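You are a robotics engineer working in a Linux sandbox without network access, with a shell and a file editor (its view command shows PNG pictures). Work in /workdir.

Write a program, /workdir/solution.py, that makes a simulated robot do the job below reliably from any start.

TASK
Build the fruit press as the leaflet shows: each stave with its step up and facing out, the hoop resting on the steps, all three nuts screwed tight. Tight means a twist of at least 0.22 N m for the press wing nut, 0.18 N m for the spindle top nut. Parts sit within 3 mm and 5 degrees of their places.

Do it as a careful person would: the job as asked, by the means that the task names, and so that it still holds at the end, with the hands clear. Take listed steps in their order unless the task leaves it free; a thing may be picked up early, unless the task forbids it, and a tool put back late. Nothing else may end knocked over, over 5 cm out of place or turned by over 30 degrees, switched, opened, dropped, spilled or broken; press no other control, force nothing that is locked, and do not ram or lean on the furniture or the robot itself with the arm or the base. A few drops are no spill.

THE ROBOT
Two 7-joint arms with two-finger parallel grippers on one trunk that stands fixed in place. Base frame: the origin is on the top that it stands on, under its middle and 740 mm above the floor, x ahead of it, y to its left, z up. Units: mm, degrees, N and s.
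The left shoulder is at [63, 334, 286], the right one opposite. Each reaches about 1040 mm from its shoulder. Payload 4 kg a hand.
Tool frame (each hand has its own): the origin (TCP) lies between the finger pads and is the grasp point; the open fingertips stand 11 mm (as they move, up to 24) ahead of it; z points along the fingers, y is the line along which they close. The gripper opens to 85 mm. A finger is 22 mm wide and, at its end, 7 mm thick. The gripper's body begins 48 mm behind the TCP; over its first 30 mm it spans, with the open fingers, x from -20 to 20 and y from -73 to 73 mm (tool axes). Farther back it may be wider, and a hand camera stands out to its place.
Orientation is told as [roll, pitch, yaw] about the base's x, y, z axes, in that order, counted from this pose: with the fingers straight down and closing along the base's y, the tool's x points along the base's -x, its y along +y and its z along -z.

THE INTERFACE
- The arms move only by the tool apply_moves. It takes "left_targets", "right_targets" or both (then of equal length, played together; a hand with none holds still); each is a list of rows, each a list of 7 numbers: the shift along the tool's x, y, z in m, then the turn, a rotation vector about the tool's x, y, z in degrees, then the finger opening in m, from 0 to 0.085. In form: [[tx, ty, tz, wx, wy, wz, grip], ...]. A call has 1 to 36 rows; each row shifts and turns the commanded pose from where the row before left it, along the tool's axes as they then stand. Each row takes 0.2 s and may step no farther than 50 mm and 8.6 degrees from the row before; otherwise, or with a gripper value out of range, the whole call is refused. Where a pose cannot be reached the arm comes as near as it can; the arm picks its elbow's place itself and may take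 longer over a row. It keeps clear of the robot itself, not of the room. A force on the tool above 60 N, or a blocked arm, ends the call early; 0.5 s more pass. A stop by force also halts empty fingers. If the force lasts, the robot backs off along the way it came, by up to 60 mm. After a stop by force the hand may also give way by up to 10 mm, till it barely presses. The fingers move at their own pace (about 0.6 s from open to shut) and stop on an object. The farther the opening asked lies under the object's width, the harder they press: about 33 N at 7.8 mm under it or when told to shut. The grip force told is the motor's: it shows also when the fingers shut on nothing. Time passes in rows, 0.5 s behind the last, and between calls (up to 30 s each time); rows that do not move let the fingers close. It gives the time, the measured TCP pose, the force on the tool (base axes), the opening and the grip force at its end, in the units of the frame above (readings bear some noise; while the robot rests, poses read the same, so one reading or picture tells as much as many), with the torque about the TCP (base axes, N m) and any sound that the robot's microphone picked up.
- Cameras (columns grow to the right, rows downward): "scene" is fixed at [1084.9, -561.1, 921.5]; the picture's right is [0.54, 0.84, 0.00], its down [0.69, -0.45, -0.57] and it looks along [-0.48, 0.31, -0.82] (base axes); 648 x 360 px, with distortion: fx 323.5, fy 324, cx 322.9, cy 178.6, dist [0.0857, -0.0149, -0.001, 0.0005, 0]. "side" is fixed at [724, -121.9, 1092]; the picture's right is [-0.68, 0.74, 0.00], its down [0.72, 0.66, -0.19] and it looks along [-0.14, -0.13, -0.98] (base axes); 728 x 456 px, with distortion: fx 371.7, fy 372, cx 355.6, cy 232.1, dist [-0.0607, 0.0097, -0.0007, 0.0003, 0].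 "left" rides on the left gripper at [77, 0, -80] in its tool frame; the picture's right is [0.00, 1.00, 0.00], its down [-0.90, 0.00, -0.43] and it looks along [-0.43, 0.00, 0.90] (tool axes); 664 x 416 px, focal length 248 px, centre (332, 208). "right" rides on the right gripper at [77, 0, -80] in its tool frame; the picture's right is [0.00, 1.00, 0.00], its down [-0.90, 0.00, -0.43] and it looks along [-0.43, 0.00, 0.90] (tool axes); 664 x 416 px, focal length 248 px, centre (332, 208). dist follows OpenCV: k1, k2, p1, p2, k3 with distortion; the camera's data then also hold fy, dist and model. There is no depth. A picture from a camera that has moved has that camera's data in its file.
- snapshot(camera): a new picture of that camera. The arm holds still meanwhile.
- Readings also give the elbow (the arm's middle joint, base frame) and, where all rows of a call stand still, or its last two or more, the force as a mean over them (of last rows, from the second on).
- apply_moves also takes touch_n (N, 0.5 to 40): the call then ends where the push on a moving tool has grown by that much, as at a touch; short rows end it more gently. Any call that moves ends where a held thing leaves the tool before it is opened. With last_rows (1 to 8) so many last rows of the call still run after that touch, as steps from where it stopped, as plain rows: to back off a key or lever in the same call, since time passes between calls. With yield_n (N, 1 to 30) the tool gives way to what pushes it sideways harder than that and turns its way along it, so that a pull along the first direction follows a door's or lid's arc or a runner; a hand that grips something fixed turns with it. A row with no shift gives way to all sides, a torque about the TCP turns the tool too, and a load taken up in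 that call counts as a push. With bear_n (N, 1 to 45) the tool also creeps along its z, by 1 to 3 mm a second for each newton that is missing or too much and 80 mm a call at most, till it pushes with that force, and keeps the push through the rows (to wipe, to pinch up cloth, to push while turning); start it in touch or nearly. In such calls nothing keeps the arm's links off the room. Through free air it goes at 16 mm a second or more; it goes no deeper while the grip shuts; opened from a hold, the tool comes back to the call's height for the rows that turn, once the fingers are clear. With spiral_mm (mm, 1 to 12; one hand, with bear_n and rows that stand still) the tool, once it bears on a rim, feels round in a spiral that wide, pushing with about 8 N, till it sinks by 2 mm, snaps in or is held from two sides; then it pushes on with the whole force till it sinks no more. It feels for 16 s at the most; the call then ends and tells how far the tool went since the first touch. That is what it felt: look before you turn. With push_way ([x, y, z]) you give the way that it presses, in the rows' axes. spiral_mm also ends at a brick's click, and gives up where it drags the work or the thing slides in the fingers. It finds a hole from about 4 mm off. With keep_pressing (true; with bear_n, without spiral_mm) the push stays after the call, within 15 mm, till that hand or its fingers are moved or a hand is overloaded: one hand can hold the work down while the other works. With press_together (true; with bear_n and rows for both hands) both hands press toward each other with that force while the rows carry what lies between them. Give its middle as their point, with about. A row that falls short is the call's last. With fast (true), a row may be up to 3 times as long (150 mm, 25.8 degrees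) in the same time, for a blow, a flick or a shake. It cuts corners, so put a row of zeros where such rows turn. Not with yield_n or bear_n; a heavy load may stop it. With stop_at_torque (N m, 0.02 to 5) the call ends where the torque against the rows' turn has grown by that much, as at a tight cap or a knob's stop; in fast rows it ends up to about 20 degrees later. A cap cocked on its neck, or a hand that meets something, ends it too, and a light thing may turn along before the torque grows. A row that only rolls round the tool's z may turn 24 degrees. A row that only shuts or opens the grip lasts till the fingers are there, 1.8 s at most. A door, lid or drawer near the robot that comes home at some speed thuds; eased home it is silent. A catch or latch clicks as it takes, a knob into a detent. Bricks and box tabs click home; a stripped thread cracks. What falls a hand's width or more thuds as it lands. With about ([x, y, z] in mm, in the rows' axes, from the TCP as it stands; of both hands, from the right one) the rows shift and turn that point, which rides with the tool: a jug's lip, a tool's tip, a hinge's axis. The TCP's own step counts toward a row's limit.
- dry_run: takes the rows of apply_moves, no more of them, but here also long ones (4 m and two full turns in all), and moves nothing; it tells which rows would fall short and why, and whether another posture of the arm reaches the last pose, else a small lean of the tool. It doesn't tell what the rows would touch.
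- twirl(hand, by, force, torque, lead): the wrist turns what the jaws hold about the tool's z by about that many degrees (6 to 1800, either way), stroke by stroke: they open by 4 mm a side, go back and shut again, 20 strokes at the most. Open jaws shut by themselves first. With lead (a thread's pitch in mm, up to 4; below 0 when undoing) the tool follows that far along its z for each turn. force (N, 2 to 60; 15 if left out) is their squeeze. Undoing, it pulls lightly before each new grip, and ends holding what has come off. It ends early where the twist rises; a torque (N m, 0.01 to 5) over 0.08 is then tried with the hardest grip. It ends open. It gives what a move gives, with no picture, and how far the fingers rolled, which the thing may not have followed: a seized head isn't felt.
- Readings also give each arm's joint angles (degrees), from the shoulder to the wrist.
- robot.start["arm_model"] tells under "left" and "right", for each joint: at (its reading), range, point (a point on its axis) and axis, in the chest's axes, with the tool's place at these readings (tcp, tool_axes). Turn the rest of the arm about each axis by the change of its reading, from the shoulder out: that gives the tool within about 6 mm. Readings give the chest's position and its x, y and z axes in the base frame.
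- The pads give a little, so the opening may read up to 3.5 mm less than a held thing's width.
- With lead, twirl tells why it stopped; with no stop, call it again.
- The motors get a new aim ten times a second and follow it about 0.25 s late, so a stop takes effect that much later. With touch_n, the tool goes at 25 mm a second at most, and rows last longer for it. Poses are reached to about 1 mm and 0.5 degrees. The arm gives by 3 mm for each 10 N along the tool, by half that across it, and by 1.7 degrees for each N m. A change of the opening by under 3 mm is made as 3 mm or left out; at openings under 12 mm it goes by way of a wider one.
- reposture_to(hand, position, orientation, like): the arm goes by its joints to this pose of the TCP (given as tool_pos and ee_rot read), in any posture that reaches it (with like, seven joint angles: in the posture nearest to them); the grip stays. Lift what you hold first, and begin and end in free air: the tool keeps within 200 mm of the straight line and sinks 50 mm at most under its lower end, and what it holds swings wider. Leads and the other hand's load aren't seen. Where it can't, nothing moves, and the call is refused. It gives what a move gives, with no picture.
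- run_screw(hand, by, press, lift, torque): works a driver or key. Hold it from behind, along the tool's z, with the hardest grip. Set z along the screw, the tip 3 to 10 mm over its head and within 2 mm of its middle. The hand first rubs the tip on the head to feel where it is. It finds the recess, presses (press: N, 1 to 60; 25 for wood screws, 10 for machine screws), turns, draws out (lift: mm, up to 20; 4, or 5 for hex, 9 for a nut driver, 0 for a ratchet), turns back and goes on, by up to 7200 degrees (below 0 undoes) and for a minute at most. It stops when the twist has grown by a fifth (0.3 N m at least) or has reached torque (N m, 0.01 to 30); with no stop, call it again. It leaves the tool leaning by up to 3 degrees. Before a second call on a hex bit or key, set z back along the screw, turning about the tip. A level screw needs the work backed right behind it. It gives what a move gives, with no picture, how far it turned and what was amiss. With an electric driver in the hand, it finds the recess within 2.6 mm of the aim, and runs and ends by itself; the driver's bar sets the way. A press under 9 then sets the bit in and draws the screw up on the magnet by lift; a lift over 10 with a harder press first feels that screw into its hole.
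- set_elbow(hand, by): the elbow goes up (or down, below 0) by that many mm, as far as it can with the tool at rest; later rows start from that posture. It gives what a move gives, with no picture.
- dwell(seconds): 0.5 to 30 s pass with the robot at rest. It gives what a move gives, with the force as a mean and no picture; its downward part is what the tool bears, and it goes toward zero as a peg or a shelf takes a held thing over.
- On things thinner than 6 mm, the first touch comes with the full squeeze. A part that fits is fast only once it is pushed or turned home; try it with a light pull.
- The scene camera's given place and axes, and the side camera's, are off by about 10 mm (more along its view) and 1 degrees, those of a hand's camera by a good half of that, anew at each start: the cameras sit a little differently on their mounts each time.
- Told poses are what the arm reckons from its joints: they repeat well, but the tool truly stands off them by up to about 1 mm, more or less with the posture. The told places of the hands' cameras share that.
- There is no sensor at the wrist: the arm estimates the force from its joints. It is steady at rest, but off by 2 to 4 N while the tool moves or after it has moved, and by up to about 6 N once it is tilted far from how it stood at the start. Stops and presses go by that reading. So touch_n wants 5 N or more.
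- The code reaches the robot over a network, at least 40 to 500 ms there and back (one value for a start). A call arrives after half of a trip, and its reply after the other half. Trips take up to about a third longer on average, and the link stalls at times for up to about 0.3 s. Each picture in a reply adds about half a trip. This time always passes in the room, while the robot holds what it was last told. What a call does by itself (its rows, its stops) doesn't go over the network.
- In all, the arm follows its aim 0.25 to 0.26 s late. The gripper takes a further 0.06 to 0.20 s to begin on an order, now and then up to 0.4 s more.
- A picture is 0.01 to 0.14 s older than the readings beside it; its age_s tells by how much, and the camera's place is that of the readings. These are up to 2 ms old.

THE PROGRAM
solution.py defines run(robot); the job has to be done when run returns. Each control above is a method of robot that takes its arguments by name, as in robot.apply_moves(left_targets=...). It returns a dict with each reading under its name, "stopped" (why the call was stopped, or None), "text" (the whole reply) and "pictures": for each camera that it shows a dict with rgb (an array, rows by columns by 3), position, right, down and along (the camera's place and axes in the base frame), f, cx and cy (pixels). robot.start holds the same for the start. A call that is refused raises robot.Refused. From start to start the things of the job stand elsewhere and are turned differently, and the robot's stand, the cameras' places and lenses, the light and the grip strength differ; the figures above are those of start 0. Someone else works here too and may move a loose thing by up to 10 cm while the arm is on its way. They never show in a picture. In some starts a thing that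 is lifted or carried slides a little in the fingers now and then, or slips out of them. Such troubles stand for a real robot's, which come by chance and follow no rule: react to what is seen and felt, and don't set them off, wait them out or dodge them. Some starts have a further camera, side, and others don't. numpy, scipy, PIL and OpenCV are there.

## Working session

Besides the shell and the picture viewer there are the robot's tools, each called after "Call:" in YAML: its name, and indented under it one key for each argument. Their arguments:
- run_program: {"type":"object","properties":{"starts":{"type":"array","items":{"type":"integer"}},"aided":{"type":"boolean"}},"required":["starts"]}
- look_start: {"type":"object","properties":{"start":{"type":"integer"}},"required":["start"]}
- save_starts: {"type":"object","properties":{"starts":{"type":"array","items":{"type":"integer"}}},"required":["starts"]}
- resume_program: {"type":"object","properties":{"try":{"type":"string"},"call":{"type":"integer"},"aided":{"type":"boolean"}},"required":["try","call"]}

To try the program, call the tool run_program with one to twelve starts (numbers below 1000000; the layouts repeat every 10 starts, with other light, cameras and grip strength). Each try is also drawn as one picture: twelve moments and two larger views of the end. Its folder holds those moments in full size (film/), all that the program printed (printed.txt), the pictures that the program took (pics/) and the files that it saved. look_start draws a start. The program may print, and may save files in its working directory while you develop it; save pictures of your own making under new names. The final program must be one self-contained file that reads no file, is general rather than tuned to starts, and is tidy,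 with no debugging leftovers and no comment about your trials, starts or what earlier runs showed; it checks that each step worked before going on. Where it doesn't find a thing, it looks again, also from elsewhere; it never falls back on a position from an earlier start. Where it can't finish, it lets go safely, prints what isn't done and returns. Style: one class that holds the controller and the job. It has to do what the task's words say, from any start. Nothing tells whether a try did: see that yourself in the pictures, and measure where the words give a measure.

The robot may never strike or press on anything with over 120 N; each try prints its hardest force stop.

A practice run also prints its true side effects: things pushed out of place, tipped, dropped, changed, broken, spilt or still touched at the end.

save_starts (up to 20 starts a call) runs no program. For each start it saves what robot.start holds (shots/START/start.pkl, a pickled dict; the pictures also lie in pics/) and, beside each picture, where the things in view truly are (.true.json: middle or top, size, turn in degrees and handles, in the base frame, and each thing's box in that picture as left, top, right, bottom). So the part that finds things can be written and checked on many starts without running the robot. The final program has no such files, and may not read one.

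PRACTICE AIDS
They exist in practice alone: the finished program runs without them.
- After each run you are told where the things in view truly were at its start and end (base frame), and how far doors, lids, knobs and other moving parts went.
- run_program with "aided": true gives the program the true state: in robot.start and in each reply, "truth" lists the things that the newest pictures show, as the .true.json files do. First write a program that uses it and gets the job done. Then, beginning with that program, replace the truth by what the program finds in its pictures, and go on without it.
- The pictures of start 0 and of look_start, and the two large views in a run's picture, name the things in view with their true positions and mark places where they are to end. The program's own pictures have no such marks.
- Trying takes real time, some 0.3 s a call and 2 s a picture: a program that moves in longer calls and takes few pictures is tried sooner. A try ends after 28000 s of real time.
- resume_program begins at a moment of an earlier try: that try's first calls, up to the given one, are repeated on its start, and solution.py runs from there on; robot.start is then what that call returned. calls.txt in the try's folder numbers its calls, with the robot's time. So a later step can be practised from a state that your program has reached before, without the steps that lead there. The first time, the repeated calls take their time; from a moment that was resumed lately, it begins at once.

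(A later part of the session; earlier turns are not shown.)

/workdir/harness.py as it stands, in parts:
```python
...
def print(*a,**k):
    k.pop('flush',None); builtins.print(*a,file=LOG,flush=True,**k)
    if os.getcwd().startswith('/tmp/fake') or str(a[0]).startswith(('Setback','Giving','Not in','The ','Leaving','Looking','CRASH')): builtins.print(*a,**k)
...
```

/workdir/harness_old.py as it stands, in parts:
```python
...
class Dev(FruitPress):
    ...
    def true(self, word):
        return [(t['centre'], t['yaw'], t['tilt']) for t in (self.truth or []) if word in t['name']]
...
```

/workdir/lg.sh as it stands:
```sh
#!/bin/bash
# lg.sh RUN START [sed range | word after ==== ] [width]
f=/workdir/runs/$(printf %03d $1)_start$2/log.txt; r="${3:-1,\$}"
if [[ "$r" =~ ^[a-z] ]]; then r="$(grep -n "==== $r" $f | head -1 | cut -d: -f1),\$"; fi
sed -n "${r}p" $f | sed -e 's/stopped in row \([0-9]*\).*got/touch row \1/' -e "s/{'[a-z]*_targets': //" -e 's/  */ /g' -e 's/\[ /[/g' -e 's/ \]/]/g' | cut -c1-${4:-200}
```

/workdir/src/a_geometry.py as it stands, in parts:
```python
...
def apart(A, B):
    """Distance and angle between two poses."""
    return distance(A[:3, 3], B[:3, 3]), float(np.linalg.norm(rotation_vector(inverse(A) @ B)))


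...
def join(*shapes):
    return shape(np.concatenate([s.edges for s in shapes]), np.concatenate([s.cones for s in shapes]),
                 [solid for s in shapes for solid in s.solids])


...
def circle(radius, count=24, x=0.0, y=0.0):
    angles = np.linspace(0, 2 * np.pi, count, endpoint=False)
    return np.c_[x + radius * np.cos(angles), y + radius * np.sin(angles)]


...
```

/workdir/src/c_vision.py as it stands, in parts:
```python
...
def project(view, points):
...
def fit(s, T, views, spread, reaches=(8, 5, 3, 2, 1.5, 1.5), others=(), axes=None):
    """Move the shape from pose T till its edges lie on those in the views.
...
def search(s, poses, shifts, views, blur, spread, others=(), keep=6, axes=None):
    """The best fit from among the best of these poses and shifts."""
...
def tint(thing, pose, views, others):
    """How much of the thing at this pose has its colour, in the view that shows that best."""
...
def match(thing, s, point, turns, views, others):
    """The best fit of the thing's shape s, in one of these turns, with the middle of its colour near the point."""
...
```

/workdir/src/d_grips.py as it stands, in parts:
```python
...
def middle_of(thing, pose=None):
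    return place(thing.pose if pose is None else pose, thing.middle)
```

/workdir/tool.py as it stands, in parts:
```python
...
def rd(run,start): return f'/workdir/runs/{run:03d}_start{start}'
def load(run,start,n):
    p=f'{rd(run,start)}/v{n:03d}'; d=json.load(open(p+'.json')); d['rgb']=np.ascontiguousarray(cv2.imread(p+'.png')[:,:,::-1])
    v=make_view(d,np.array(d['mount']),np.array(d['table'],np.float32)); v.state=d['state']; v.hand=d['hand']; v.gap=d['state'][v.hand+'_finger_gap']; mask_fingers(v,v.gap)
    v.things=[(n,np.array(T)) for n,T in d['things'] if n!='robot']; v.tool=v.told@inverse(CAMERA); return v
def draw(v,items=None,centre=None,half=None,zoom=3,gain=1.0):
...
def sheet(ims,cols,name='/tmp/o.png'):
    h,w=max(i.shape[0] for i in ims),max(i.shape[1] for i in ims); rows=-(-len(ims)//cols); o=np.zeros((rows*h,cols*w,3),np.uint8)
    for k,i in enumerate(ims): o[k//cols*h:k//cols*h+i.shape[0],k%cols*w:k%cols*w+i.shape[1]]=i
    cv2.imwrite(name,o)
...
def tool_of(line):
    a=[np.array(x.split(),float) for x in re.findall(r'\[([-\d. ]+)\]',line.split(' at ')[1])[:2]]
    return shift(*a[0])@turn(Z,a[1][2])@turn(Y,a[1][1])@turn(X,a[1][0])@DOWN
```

View /tmp/o.png

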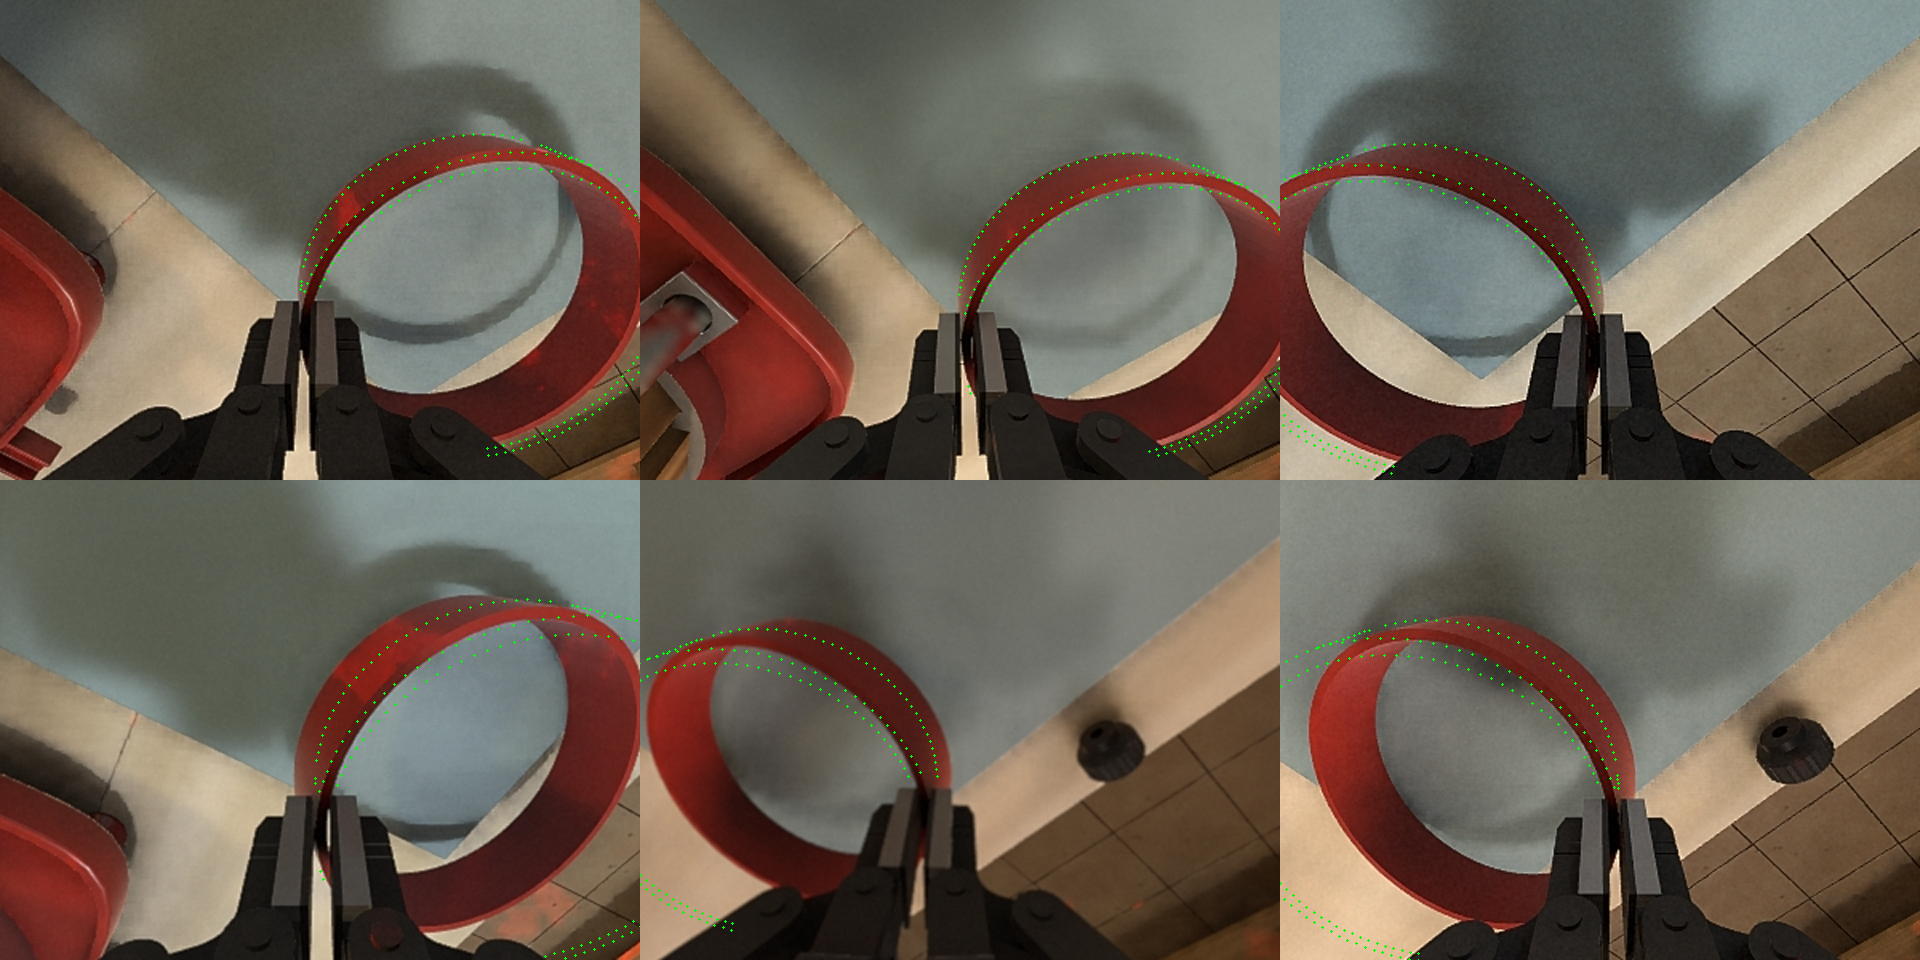

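```bash
cd /workdir && export OMP_NUM_THREADS=1 && cat > t58.py <<'E'
from tool import *
import pickle
for s in range(60,70):
    L={}
    for l in open(rd(23,s)+'/log.txt'):
        m=re.match(r'#(\d+) t[\d.]+ ([lr]) ',l)
        if m: L[int(m.group(1))]=l
    out=[]
    for n in sorted(int(f[2:-4]) for f in os.listdir(rd(23,s)) if f.startswith('at')):
        d=pickle.load(open(f'{rd(23,s)}/at{n}.pkl','rb')); h=d['hand']
        k=max(k for k in L if k<=n and L[k].split()[2]==h[0]); T=tool_of(L[k]); out.append('%.1f/%.1f'%apart(T,d['aims'][h]))
    print(s,' '.join(out[:32]))
E
python t58.py; grep -h "on the row's line" runs/023_start68/log.txt | head -5 | cut -c1-400; ./lg.sh 23 68 1,2000 220 | grep -B22 "==== hoop" | grep -v "refit\|check_hold"
```

```text
60 0.4/0.3 0.6/0.1 0.7/0.2 1.0/0.3 1.8/0.2 2.9/0.3 2.7/0.5 0.9/0.1 0.2/0.2 0.9/0.2 0.4/0.1 1.4/0.4 1.8/0.3 1.3/0.6 2.4/0.2 1.1/0.1 0.9/0.2 0.7/0.1 0.5/0.4 0.3/0.3 0.7/0.4 1.8/0.3 0.4/0.3 0.7/0.0
61 0.7/0.2 2.4/0.2 1.6/0.2 1.6/0.2 1.9/0.2 1.5/0.3 1.7/0.2 0.3/0.2 1.0/0.2 1.4/0.3 1.7/0.1 2.3/0.2 2.0/0.2 3.6/0.7 0.7/0.2 0.3/0.3 1.5/0.1 0.8/0.1 1.0/0.1 1.3/0.3 0.5/0.1 1.0/0.3 1.2/0.5 0.7/0.3 2.0/0.3 0.5/0.3 0.9/0.2 1.9/0.4 1.8/0.4 1.0/0.1 0.4/0.0
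62 0.2/0.4 2.7/0.3 2.0/0.2 2.0/0.3 2.5/0.3 1.1/0.2 0.8/0.3 1.2/0.4 0.5/0.2 0.5/0.2 1.1/0.2 1.5/0.2 1.6/0.3 1.5/0.4 1.2/0.3 0.6/0.2 0.7/0.1 0.5/0.2 0.7/0.2 0.4/0.6 2.8/0.5 1.9/0.4 0.9/0.4 0.8/0.2 0.9/0.4 0.6/0.3 0.7/0.1 0.8/0.1
63 0.4/0.1 1.7/0.4 1.6/0.3 2.1/0.3 0.9/0.1 0.7/0.1 1.2/0.3 1.4/0.3 2.3/0.3 1.8/0.2 2.2/0.2 2.7/0.4 1.2/0.4 2.4/0.5 2.1/0.3 2.4/0.3 1.9/0.2 0.2/0.1 2.2/0.5 4.3/0.3 0.9/0.2 0.7/0.3 0.9/0.3 0.3/0.2 1.0/0.2 0.8/0.2 1.5/0.3 0.7/0.0 0.5/0.1 0.5/0.1 0.7/0.2 1.5/0.2
64 0.3/0.2 1.2/0.2 0.3/0.1 0.6/0.2 1.7/0.2 1.5/0.2 1.6/0.2 1.2/0.4 1.6/0.1 1.2/0.2 1.8/0.2 1.8/0.4 2.3/0.2 1.6/0.3 1.3/0.3 2.1/0.3 2.4/0.3 2.0/0.2 2.1/0.1 2.3/0.3 2.1/0.3 0.6/0.5 2.2/0.4 2.2/0.7 0.3/0.1 0.7/0.1 0.7/0.1 0.8/0.2 1.7/0.2 0.5/0.1
65 0.5/0.4 1.3/0.1 1.3/0.1 1.2/0.2 2.2/0.4 1.6/0.2 1.7/0.2 0.0/0.0 0.0/0.0 0.0/0.0 0.0/0.0 0.5/0.3 0.8/0.1 0.5/0.3 0.9/0.2 1.2/0.5 1.5/0.4 0.4/0.3 1.7/0.5 0.4/0.2 0.4/0.1 1.2/0.4 1.2/0.3 0.8/0.2 0.5/0.3 0.7/0.1 0.9/0.1 1.3/0.4 0.8/0.3 0.3/0.7 1.7/0.5 1.9/0.4
66 0.6/0.3 1.3/0.2 1.3/0.3 1.8/0.2 1.2/0.4 1.8/0.2 1.9/0.5 2.0/0.1 1.6/0.2 1.8/0.2 1.7/0.2 2.1/0.6 0.3/0.0 21.6/1.3 0.7/0.2 1.1/0.2 0.6/0.2 0.6/0.7 4.2/0.2 1.0/0.1 1.8/0.3 1.0/0.2 0.4/0.3 0.5/0.3 0.5/0.4 0.6/0.2 0.7/0.3 0.5/0.3 0.6/0.2 0.2/0.4 0.8/0.2 0.7/0.2
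67 0.5/0.2 1.3/0.6 1.3/0.2 1.2/0.3 1.8/0.4 2.5/0.3 2.9/0.2 0.8/0.2 0.9/0.3 1.6/0.2 2.1/0.5 3.0/0.4 1.4/0.3 0.3/0.4 0.9/0.3 0.9/0.2 1.4/0.2 1.5/0.2 0.6/0.2 0.8/0.5 2.7/0.5 4.2/0.7 0.4/0.1 0.6/0.1 0.9/0.2 0.7/0.2 0.7/0.2 0.8/0.3 1.5/0.3 0.6/0.3 0.3/0.1 0.4/0.1
68 0.7/0.3 2.2/0.2 6.8/1.0 1.1/0.3 1.1/0.4 0.8/0.1 1.0/0.3 0.6/0.2 1.2/0.2 1.4/0.1 1.2/0.4 0.6/0.4 2.0/0.3 2.9/0.4 0.8/0.1 0.3/0.2 1.3/0.4 1.1/0.2 1.3/0.5 3.8/0.1 0.2/0.2 0.7/0.2 0.7/0.5 1.9/0.4 1.6/0.4 0.9/0.2 0.3/0.3 0.5/0.1 0.5/0.2 1.2/0.2 0.5/0.1 0.4/0.1
69 0.7/0.3 1.9/0.3 1.3/0.1 0.6/0.1 1.6/0.0 1.1/0.2 1.5/0.2 1.1/0.1 0.9/0.3 1.1/0.1 0.5/0.2 0.9/0.2 0.8/0.0 0.5/0.4 0.5/0.2 1.0/0.3 1.7/0.3 1.1/0.2 1.5/0.3 0.9/0.3 0.9/0.2 1.1/0.3 1.1/0.5 0.9/0.2 1.1/0.3 0.9/0.1 1.2/0.2 1.7/0.5 2.0/0.4 0.6/0.2 1.1/0.2 1.0/0.2
      >> ["stopped in row 10 (right hand): the force on the tool changed by as much as was asked; the commanded pose now lies on the row's line, as far along as the tool got"]
      >> ["stopped in row 2 (right hand): the force on the tool changed by as much as was asked; the commanded pose now lies on the row's line, as far along as the tool got"]
      >> ["stopped in row 7 (right hand): the force on the tool changed by as much as was asked; the commanded pose now lies on the row's line, as far along as the tool got"]
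      >> ["stopped in row 4 (right hand): the force on the tool changed by as much as was asked; the commanded pose now lies on the row's line, as far along as the tool got"]
      >> ["stopped in row 8 (right hand): the force on the tool changed by as much as was asked; the commanded pose now lies on the row's line, as far along as the tool got"]
#543 snap v155
#544 t960.7 r fit_in.travel 36 at [520.5 -205.4 278.9] [0. 0.2 106.2] F [0.2 -1.7 2.2] Tz 0.05 gap 11.9 23.1 J [22 24 11 81 -4 75 -85]
#545 t963.6 r fit_in.travel 11 at [577.2 -209.1 234.5] [-0.5 -0.2 35.1] F [1. -1.3 2.6] Tz 0.09 gap 11.9 23.3 J [28 34 26 75 -15 74 -147]
#546 snap v156
 align stave 0.72 n319 by [-0.1, -0.2, 0.0] [0.0, 0.0, -0.1]
#547 t966.2 r advance.fit_in 6 at [577.9 -209.8 149.6] [-0.5 -0.2 35.1] F [0.2 -1.2 0.9] Tz 0.2 gap 11.9 22.5 J [28 39 25 83 -17 61 -144]
#548 snap v157
 align stave 0.62 n234 by [-0.1, -0.2, 0.0] [0.0, 0.0, -0.2]
#549 t969.8 r press.press 10 7 at [577.7 -210.5 122.7] [-0.4 -0.2 35.1] F [0.4 0.5 2.5] Tz 0.12 gap 11.9 22.9 J [27 41 24 85 -18 58 -143]
 PRESSED stave to 0.2 off aim [0.2 -0.1 -2.2] grip [-0.1, 0.1, -2.0] rpy [0.4, -0.2, 0.3]
LOWERED stave True calls 1 [-0.1, -0.3, 0.2] [-0.1, 0.0, -0.1]
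#550 t970.9 r let_go.set_fingers 1 at [578.2 -210.4 122.5] [-0.7 -0.4 35.1] F [0.6 -0.4 2.4] Tz 0.14 gap 24.1 0.0 J [28 41 25 85 -18 57 -143]
#551 t972.3 r let_go.rise 3 at [578.5 -210.6 178.3] [-0.7 -0.4 35.1] F [1.1 -0.7 1.2] Tz 0.04 gap 24.1 0.1 J [28 37 26 81 -17 65 -145]
#552 snap v158
 off seat stave [0.3 -0.2 0.2]
 off seat stave [0.3 -0.2 0.2]
==== hoop: call 552, t972.3, real 1734 s, cpu 114 s, 225 MB
```

```bash
cd /workdir && ls shots/5 shots/5/pics; python - <<'E'
import json,glob,numpy as np
for n in (0,3,5,6,9):
    seen={}
    for f in glob.glob(f'shots/{n}/**/*.true.json',recursive=True):
        d=json.load(open(f)); d=d if isinstance(d,list) else d.get('things',d)
        for t in d: seen[t['name']]=t
    print(n)
    for k,t in seen.items():
        if 'stave' not in k: print('  ',{a:b for a,b in t.items() if a not in('box',)})
E
```

```text
shots/5:
pics
start.pkl

shots/5/pics:
000_left.json
000_left.png
000_left.true.json
000_right.json
000_right.png
000_right.true.json
000_scene.json
000_scene.png
000_scene.true.json
000_side.json
000_side.png
000_side.true.json
0
   {'name': 'fruit press base', 'centre': [559.0, -186.0, 102.0], 'size': [223.0, 186.0, 203.0], 'yaw': 5.0, 'tilt': 0, 'foot_top_z': [0.0, 203.0]}
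   {'name': 'slotted foot ring', 'centre': [828.0, -163.0, 17.0], 'size': [191.0, 122.0, 17.0], 'yaw': 3.0, 'tilt': 0, 'foot_top_z': [8.0, 25.0]}
   {'name': 'press basket hoop', 'centre': [776.0, -316.0, 21.0], 'size': [112.0, 112.0, 26.0], 'yaw': 3.0, 'tilt': 0, 'foot_top_z': [8.0, 34.0]}
   {'name': 'pressing plunger', 'centre': [931.0, -268.0, 54.0], 'size': [79.0, 79.0, 92.0], 'yaw': 3.0, 'tilt': 0, 'foot_top_z': [8.0, 100.0]}
   {'name': 'press beam with spindle', 'centre': [265.0, -118.0, 75.0], 'size': [196.0, 28.0, 129.0], 'yaw': 0.0, 'tilt': 0, 'foot_top_z': [11.0, 140.0]}
   {'name': 'press turning bar', 'centre': [265.0, -335.0, 24.0], 'size': [130.0, 28.0, 12.0], 'yaw': 0.0, 'tilt': 0, 'foot_top_z': [18.0, 30.0]}
3
   {'name': 'fruit press base', 'centre': [554.0, -171.0, 102.0], 'size': [223.0, 186.0, 203.0], 'yaw': -1.0, 'tilt': 0, 'foot_top_z': [0.0, 203.0]}
   {'name': 'slotted foot ring', 'centre': [815.0, -146.0, 17.0], 'size': [191.0, 122.0, 17.0], 'yaw': 0.0, 'tilt': 0, 'foot_top_z': [8.0, 25.0]}
   {'name': 'press basket hoop', 'centre': [782.0, -354.0, 21.0], 'size': [112.0, 112.0, 26.0], 'yaw': 14.0, 'tilt': 0, 'foot_top_z': [8.0, 34.0]}
   {'name': 'pressing plunger', 'centre': [946.0, -341.0, 54.0], 'size': [79.0, 79.0, 92.0], 'yaw': 96.0, 'tilt': 0, 'foot_top_z': [8.0, 100.0]}
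   {'name': 'press beam with spindle', 'centre': [275.0, -117.0, 75.0], 'size': [196.0, 28.0, 129.0], 'yaw': -5.0, 'tilt': 0, 'foot_top_z': [11.0, 140.0]}
   {'name': 'press turning bar', 'centre': [257.0, -333.0, 24.0], 'size': [130.0, 28.0, 12.0], 'yaw': -5.0, 'tilt': 0, 'foot_top_z': [18.0, 30.0]}
5
   {'name': 'fruit press base', 'centre': [550.0, -180.0, 102.0], 'size': [223.0, 186.0, 203.0], 'yaw': 0.0, 'tilt': 0, 'foot_top_z': [0.0, 203.0]}
   {'name': 'slotted foot ring', 'centre': [825.0, -156.0, 17.0], 'size': [191.0, 122.0, 17.0], 'yaw': 0.0, 'tilt': 0, 'foot_top_z': [8.0, 25.0]}
   {'name': 'press basket hoop', 'centre': [683.0, -353.0, 18.0], 'size': [112.0, 112.0, 26.0], 'yaw': 169.0, 'tilt': 5, 'foot_top_z': [-2.0, 38.0]}
   {'name': 'pressing plunger', 'centre': [827.0, -276.0, 54.0], 'size': [79.0, 79.0, 92.0], 'yaw': -81.0, 'tilt': 0, 'foot_top_z': [8.0, 100.0]}
   {'name': 'press beam with spindle', 'centre': [272.0, -115.0, 75.0], 'size': [196.0, 28.0, 129.0], 'yaw': -1.0, 'tilt': 0, 'foot_top_z': [11.0, 140.0]}
   {'name': 'press turning bar', 'centre': [323.0, -390.0, 14.0], 'size': [130.0, 28.0, 12.0], 'yaw': 158.0, 'tilt': 90, 'foot_top_z': [0.0, 28.0]}
6
   {'name': 'fruit press base', 'centre': [376.0, 124.0, 102.0], 'size': [223.0, 186.0, 203.0], 'yaw': 42.0, 'tilt': 0, 'foot_top_z': [0.0, 203.0]}
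   {'name': 'slotted foot ring', 'centre': [564.0, 338.0, 17.0], 'size': [191.0, 122.0, 17.0], 'yaw': 41.0, 'tilt': 0, 'foot_top_z': [8.0, 25.0]}
   {'name': 'press basket hoop', 'centre': [616.0, 158.0, 21.0], 'size': [112.0, 112.0, 26.0], 'yaw': -136.0, 'tilt': 0, 'foot_top_z': [8.0, 34.0]}
   {'name': 'pressing plunger', 'centre': [788.0, 326.0, 52.0], 'size': [79.0, 79.0, 92.0], 'yaw': 126.0, 'tilt': 10, 'foot_top_z': [-1.0, 105.0]}
   {'name': 'press beam with spindle', 'centre': [109.0, -35.0, 75.0], 'size': [196.0, 28.0, 129.0], 'yaw': 41.0, 'tilt': 0, 'foot_top_z': [11.0, 140.0]}
   {'name': 'press turning bar', 'centre': [384.0, -151.0, 14.0], 'size': [130.0, 28.0, 12.0], 'yaw': 42.0, 'tilt': 90, 'foot_top_z': [0.0, 28.0]}
9
   {'name': 'fruit press base', 'centre': [374.0, 122.0, 102.0], 'size': [223.0, 186.0, 203.0], 'yaw': 44.0, 'tilt': 0, 'foot_top_z': [0.0, 203.0]}
   {'name': 'slotted foot ring', 'centre': [552.0, 332.0, 17.0], 'size': [191.0, 122.0, 17.0], 'yaw': 45.0, 'tilt': 0, 'foot_top_z': [8.0, 25.0]}
   {'name': 'press basket hoop', 'centre': [616.0, 183.0, 21.0], 'size': [112.0, 112.0, 26.0], 'yaw': 45.0, 'tilt': 0, 'foot_top_z': [8.0, 34.0]}
   {'name': 'pressing plunger', 'centre': [747.0, 371.0, 51.0], 'size': [79.0, 79.0, 92.0], 'yaw': 47.0, 'tilt': 9, 'foot_top_z': [0.0, 103.0]}
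   {'name': 'press beam with spindle', 'centre': [122.0, -44.0, 75.0], 'size': [196.0, 28.0, 129.0], 'yaw': 46.0, 'tilt': 0, 'foot_top_z': [11.0, 140.0]}
   {'name': 'press turning bar', 'centre': [298.0, -217.0, 14.0], 'size': [130.0, 28.0, 12.0], 'yaw': 56.0, 'tilt': 0, 'foot_top_z': [8.0, 20.0]}
```

```bash
cd /workdir && export OMP_NUM_THREADS=1 && cat > t59.py <<'E'
from tool import *
ims=[]
for s,ns in ((65,(0,1,2)),(66,(0,1,2)),(63,(0,1,2))):
    for n in ns:
        v=load(23,s,n); im=draw(v,[],zoom=1)
        for x in range(0,1200,100):
            for y in range(-600,900,100):
                p=project(v,np.array([x,y,0.]))
                if 0<p[0]<664 and 0<p[1]<416: cv2.circle(im,tuple(np.int32(p)),1,(0,255,0),-1); 
                if x%200==0 and y%200==0 and 0<p[0]<664 and 0<p[1]<416: cv2.putText(im,f'{x//100},{y//100}',tuple(np.int32(p)),0,.35,(0,255,255))
        ims.append(im)
sheet(ims,3)
E
python t59.py
```

```text
(no output)
```

View /tmp/o.png

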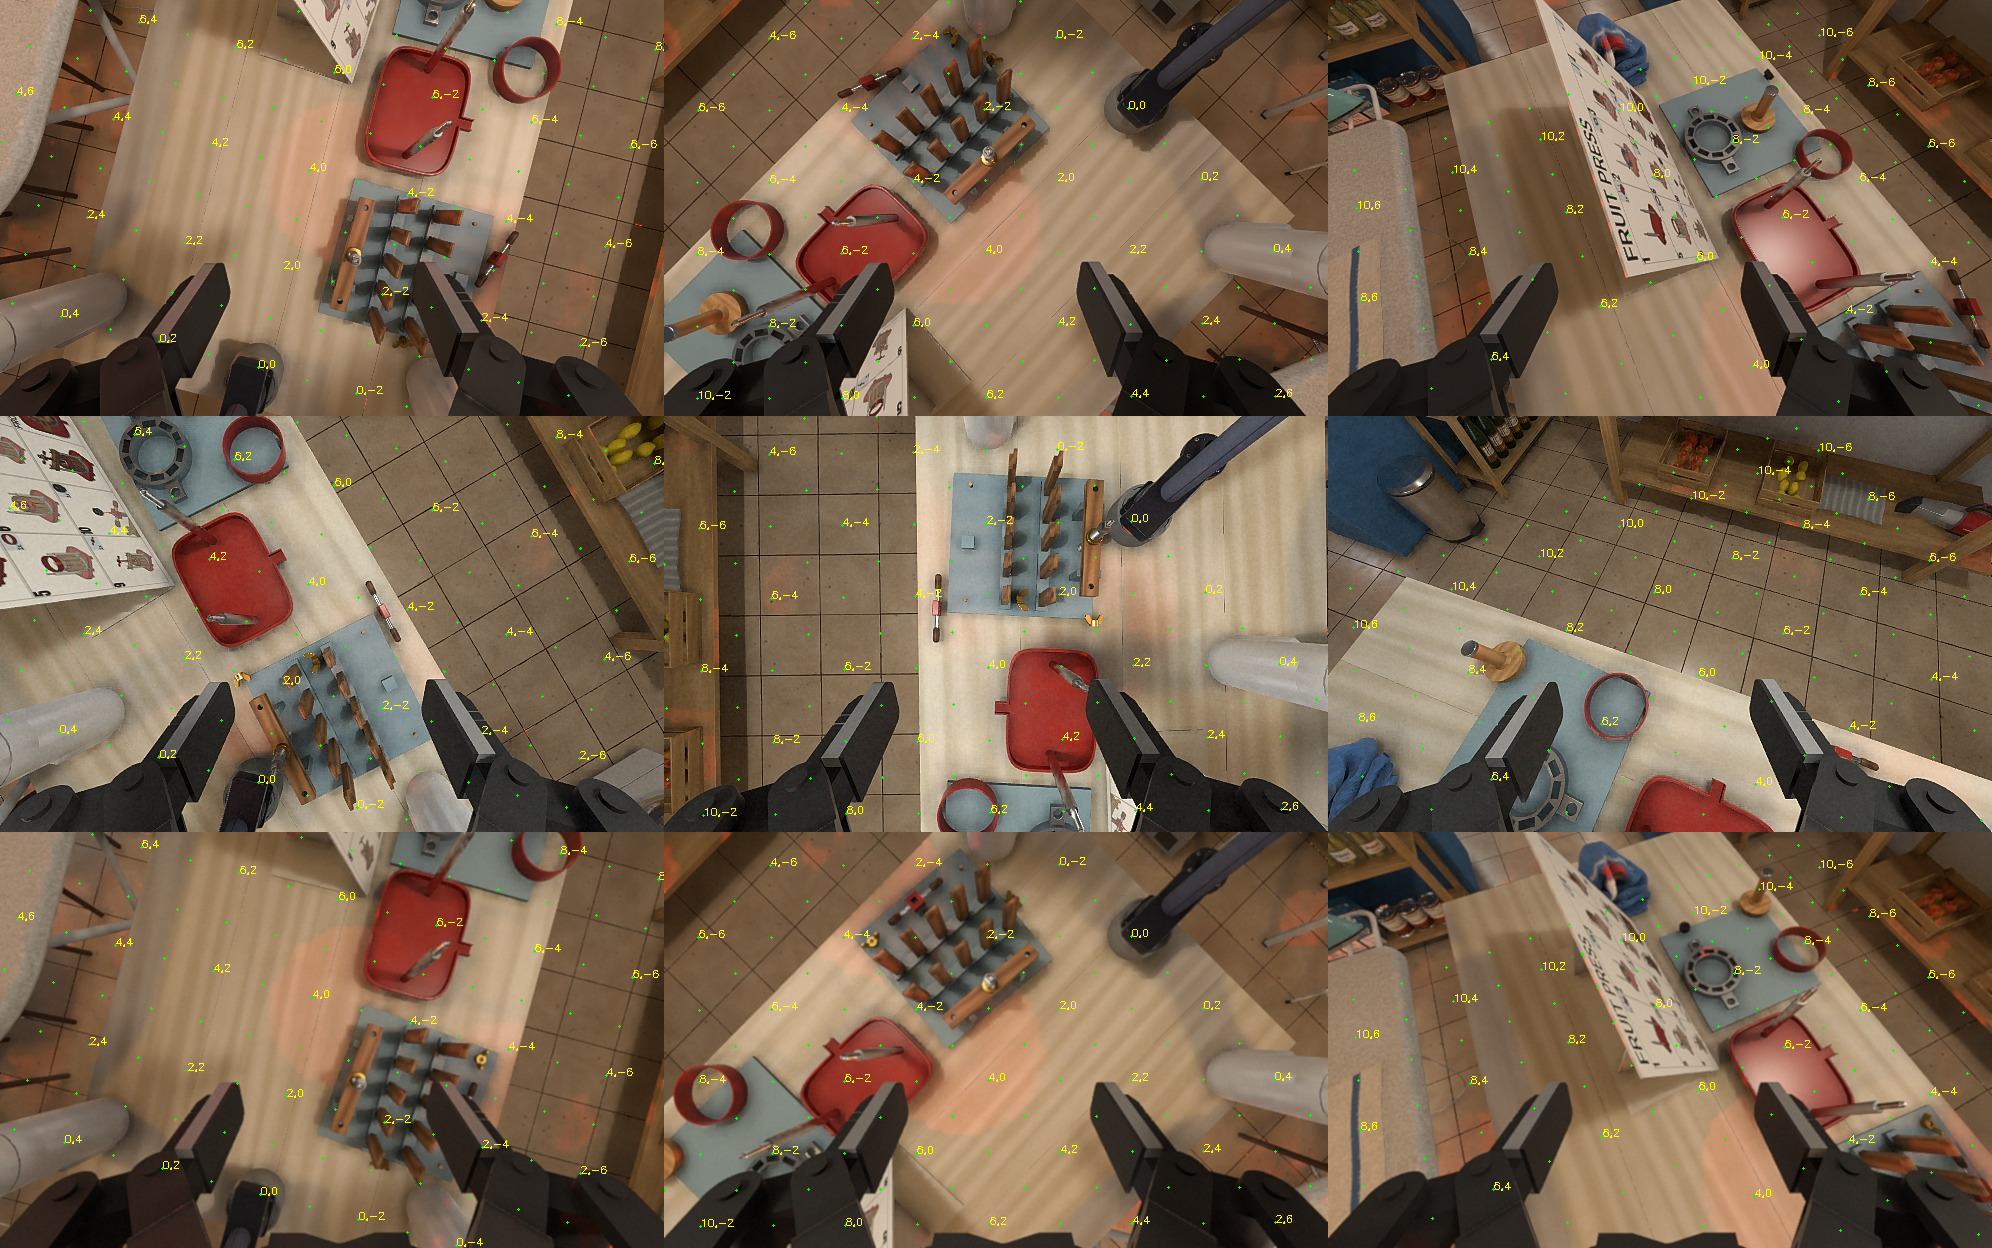

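```bash
cd /workdir && cat t50.py | head -40; ./lg.sh 23 63 "top nut" 200 | grep -n "twirl\|EXAMINED\|recognise\|match top" | sed -n 1,50p
```

```text
exec(open('t47.py').read().split('def tight')[0])
name='top nut'; th=TH[name]; rows=[]
for run,ss in ((22,range(50,60)),(21,range(40,50))):
  for s in ss:
    L=open(rd(run,s)+'/log.txt').read().split('\n'); snaps=[]; seen=set(); k=0
    for l in L:
        m=re.search(r'snap v(\d+)',l)
        if m: snaps.append(int(m.group(1)))
        m=re.match(r'EXAMINED (top nut) True (\[.*\]) rpy (\[.*\])',l)
        if m and snaps[-1] not in seen:
            seen.add(snaps[-1]); T=shift(*eval(m.group(2))); T[:3,:3]=Rotation.from_euler('xyz',eval(m.group(3)),degrees=True).as_matrix(); k+=1
            if k>(17 if s in (55,59) else 3): continue
            rows.append(([load(run,s,n) for n in snaps[-2:]],T,s not in (55,59)))
def close(s):
    x=np.array([fit(s,T,vs,(3,3,2,5,5,5)).share for vs,T,ok in rows if ok]); return np.percentile(x,[0,10,50])
for k in (dict(r=13.6,z0=5.7,ct=.9),dict(r=13.6,z0=5.7,ct=.9,mid=1),dict(r=13.5,z0=5.6,ct=.4,z1=16),dict(r=13.5,z0=5.6,ct=.3,z1=15.8),dict(r=13.3,z0=5.6,ct=0,z1=15.7),dict(r=13.4,z0=5.6,ct=0,z1=15.5)):
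    s=mk(rb=4.2,**k); print(k,*ev(s),close(s))
pts=np.vstack([(x+x.mean(axis=0))/2 for x in th.shape.solids])
for lim in (((-.17,.2),(-.3,.06),(-5,-1.05)),((-.16,.2),(-.3,.06),(-5,-1.0)),((-.15,.25),(-.3,.06),(-5,-0.95))):
    S.COLOURS['black']=lim
    t=np.array([max(sample(colour_map(v,'black'),project(v,place(T,pts))).mean() for v in vs) for vs,T,ok in rows]); ok=np.array([r[2] for r in rows])
    print(lim,np.sort(t[ok])[:8],np.sort(t[~ok])[-5:])
7: recognise top nut 0.29 n301 by [-0.6, 1.1, -0.8] [2.8, 8.8, 5.8]
8: match top nut near [955, -146, 14] 19t 0.50 n317 [952.5, -145.7, 6.6] rpy [1.4, -0.1, -0.0] 0.4s
9: match top nut near [952, -146, 18] 16t 0.50 n317 [952.5, -145.7, 6.6] rpy [1.3, -0.2, -0.0] 0.4s
10: match top nut near [955, -146, 14] 106t 0.50 n318 [952.6, -145.7, 6.6] rpy [1.3, 1.0, -59.8] 0.8s
11: match top nut near [953, -146, 18] 16t 0.50 n318 [952.6, -145.7, 6.6] rpy [1.0, 1.0, -59.7] 0.4s
12:EXAMINED top nut True [952.5, -146.0, 8.0] rpy [0.0, 0.0, -59.7]
38: recognise top nut 0.58 n299 by [-0.7, 1.5, 0.5] [1.9, 0.8, -0.0]
39: match top nut near [470, 61, 11] 19t 0.59 n299 [469.7, 62.7, 0.5] rpy [1.8, 1.1, -0.0] 0.4s
40: match top nut near [470, 62, 11] 16t 0.59 n299 [469.7, 62.7, 0.5] rpy [1.9, 1.0, 0.0] 0.4s
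41: match top nut near [470, 61, 11] 106t 0.59 n299 [469.7, 62.7, 0.5] rpy [1.8, 1.1, -0.0] 1.8s
42: match top nut near [470, 62, 11] 16t 0.59 n299 [469.7, 62.7, 0.5] rpy [1.9, 1.0, 0.0] 0.7s
43:EXAMINED top nut True [469.9, 62.3, 0.0] rpy [0.0, 0.0, -0.0]
87:#640 t1475.0 r screw.twirl_tight 90 30 1.25 0.3 at [553.4 -160.3 273.8] [0.2 0.2 140.] F [0.5 -0.1 -0.5] Tz -0.07 gap 39.1 0.1 J [28 31 16 72 -8 79 -53] 
89:#641 t1507.9 r screw.twirl_tight 360 30 1.25 0.3 at [552.5 -159.6 272.9] [0.1 0.1 140.1] F [0.2 1.9 -0.7] Tz 0.02 gap 39.1 0.0 J [29 31 18 72 -9 78 -52] 
91:#642 t1551.2 r screw.twirl_tight 720 30 1.25 0.3 at [553.1 -159.6 271.9] [0.2 0.3 139.8] F [0.7 0.5 -0.8] Tz 0.18 gap 39.1 0.1 J [29 31 17 72 -8 78 -53] 
93:#643 t1552.5 r twirl_tight.set_fingers 1 at [553.1 -159.6 271.9] [0.2 0.3 139.8] F [0.8 0.6 -0.8] Tz 0.19 gap 42.5 0.0 J [29 31 17 72 -8 78 -53]
100: recognise top nut 0.57 n301 by [0.5, -1.8, -2.4] [-2.4, 0.1, -0.0]
101: match top nut near [552, -158, 256] 19t 0.23 n301 [553.1, -160.2, 242.5] rpy [-2.4, -0.4, 0.0] 0.4s
102: match top nut near [553, -160, 253] 16t 0.23 n301 [553.1, -160.2, 242.5] rpy [-2.3, -0.4, -0.0] 0.3s
103: match top nut near [552, -158, 256] 106t 0.23 n302 [553.2, -160.2, 242.5] rpy [2.2, -1.5, -120.4] 1.0s
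104: match top nut near [553, -160, 253] 16t 0.23 n301 [553.1, -160.2, 242.5] rpy [1.7, -2.0, -120.3] 0.3s
105: match top nut near [633, -83, 10] 19t 0.09 n45 [638.9, -99.9, 3.8] rpy [90.8, -0.0, 164.2] 0.3s
106: match top nut near [642, -89, 4] 16t 0.09 n46 [641.6, -99.8, -3.5] rpy [88.9, 10.6, 165.0] 0.3s
107: match top nut near [633, -83, 10] 106t 0.10 n44 [636.3, -99.3, 9.3] rpy [86.0, 0.6, 165.3] 0.6s
108: match top nut near [639, -89, 10] 16t 0.10 n45 [638.6, -99.2, 2.2] rpy [86.5, 11.3, 165.7] 0.3s
109:EXAMINED top nut False None
123: match top nut near [900, 175, 22] 19t 0.23 n165 [901.9, 203.6, 26.2] rpy [111.2, 0.2, -4.0] 0.3s
124: match top nut near [993, 164, 22] 19t 0.23 n163 [995.8, 199.5, 12.4] rpy [111.3, 0.2, -4.2] 0.4s
125: match top nut near [632, -82, 10] 19t 0.09 n167 [629.4, -101.1, 23.2] rpy [95.3, -0.1, 161.8] 1.1s
126: match top nut near [-20, 71, 22] 19t 0.22 n515 [-23.2, 59.7, 9.6] rpy [88.5, 0.0, 101.9] 0.7s
127: match top nut near [51, 454, 22] 19t 0.37 n26 [40.0, 443.1, 6.3] rpy [88.5, 0.0, -159.6] 0.3s
128: match top nut near [-3, 284, 22] 19t 0.03 n161 [13.8, 311.5, 21.4] rpy [-88.9, 0.1, 140.8] 0.7s
129: match top nut near [205, -510, 22] 19t 0.24 n366 [199.7, -511.0, 1.1] rpy [71.8, 2.2, -86.7] 0.4s
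130: match top nut near [199, -526, 10] 19t 0.10 n362 [196.8, -516.4, -7.4] rpy [72.7, 2.0, -87.3] 0.4s
148: recognise top nut 0.09 n319 by [-0.3, -1.5, -1.1] [0.2, 0.5, 0.8]
149: match top nut near [189, -512, 15] 19t 0.08 n239 [193.6, -531.0, 9.1] rpy [94.5, 0.2, 175.9] 0.4s
150: match top nut near [194, -520, 8] 16t 0.08 n237 [202.2, -531.0, 7.7] rpy [93.1, -3.6, 175.2] 0.3s
151: match top nut near [189, -512, 15] 106t 0.10 n264 [189.2, -514.0, 19.7] rpy [121.5, -0.0, -90.0] 1.0s
152: match top nut near [180, -514, 14] 16t 0.10 n264 [189.3, -514.0, 19.5] rpy [121.4, -0.0, -90.0] 0.3s
153: match top nut near [288, -431, 22] 19t 0.07 n262 [296.3, -419.5, 27.1] rpy [88.7, 0.0, -78.0] 0.3s
154: match top nut near [286, -422, 27] 16t 0.07 n257 [296.5, -420.2, 27.2] rpy [85.1, -4.9, -78.1] 0.3s
155: match top nut near [288, -431, 22] 106t 0.12 n263 [294.6, -429.0, 30.2] rpy [138.9, -0.2, -59.8] 0.7s
156: match top nut near [288, -433, 22] 16t 0.11 n269 [291.0, -429.4, 33.6] rpy [135.1, 3.4, -59.1] 0.3s
157: match top nut near [309, -470, 22] 19t 0.13 n211 [320.9, -476.2, 26.4] rpy [91.0, 0.0, -167.5] 0.3s
158: match top nut near [319, -465, 26] 16t 0.13 n127 [331.7, -473.8, 21.0] rpy [90.3, 9.3, -167.2] 0.3s
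159: match top nut near [309, -470, 22] 106t 0.11 n260 [312.0, -454.8, 24.6] rpy [80.3, -0.4, -22.2] 0.7s
160: match top nut near [308, -465, 26] 16t 0.12 n263 [311.5, -454.6, 23.5] rpy [76.6, 9.9, -22.3] 0.3s
161:EXAMINED top nut False None
169: recognise top nut 0.02 n350 by [0.3, -0.9, -0.3] [0.0, -0.1, -1.0]
170: match top nut near [-12, 62, 14] 19t 0.04 n184 [-3.9, 43.2, 14.3] rpy [93.2, -0.2, -172.6] 0.4s
```

```bash
cd /workdir && export OMP_NUM_THREADS=1 && cat > t60.py <<'E'
from tool import *
# every top-nut examination of runs 22, 23: crops and tint
ims=[]
for run,ss in ((22,range(50,60)),(23,range(60,70))):
  for s in ss:
    snaps=[]; k=0; sh=None
    for l in open(rd(run,s)+'/log.txt'):
        m=re.search(r'snap v(\d+)',l)
        if m: snaps.append(int(m.group(1)))
        m=re.search(r'recognise top nut ([\d.]+)',l)
        if m and k<4:
            k+=1; vs=[load(run,s,n) for n in snaps[-2:]]; T=[T for n,T in vs[0].things if n=='top nut'][0]
            t=TH['top nut']; others=[(TH[n].shape,P) for n,P in vs[0].things if n!='top nut']
            r=fit(t.shape,T,vs,(3,3,2,5,5,5),others=others)
            row=np.hstack([draw(v,[],centre=middle_of(t,r.pose),half=34,zoom=1.5) for v in vs])
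            cv2.putText(row,f'{s} {r.share:.2f} t{tint(t,r.pose,vs,others):.2f} n{r.count}',(2,12),0,.42,(0,255,0)); ims.append(row)
sheet(ims,9)
E
python t60.py
```

```text
(no output)
```

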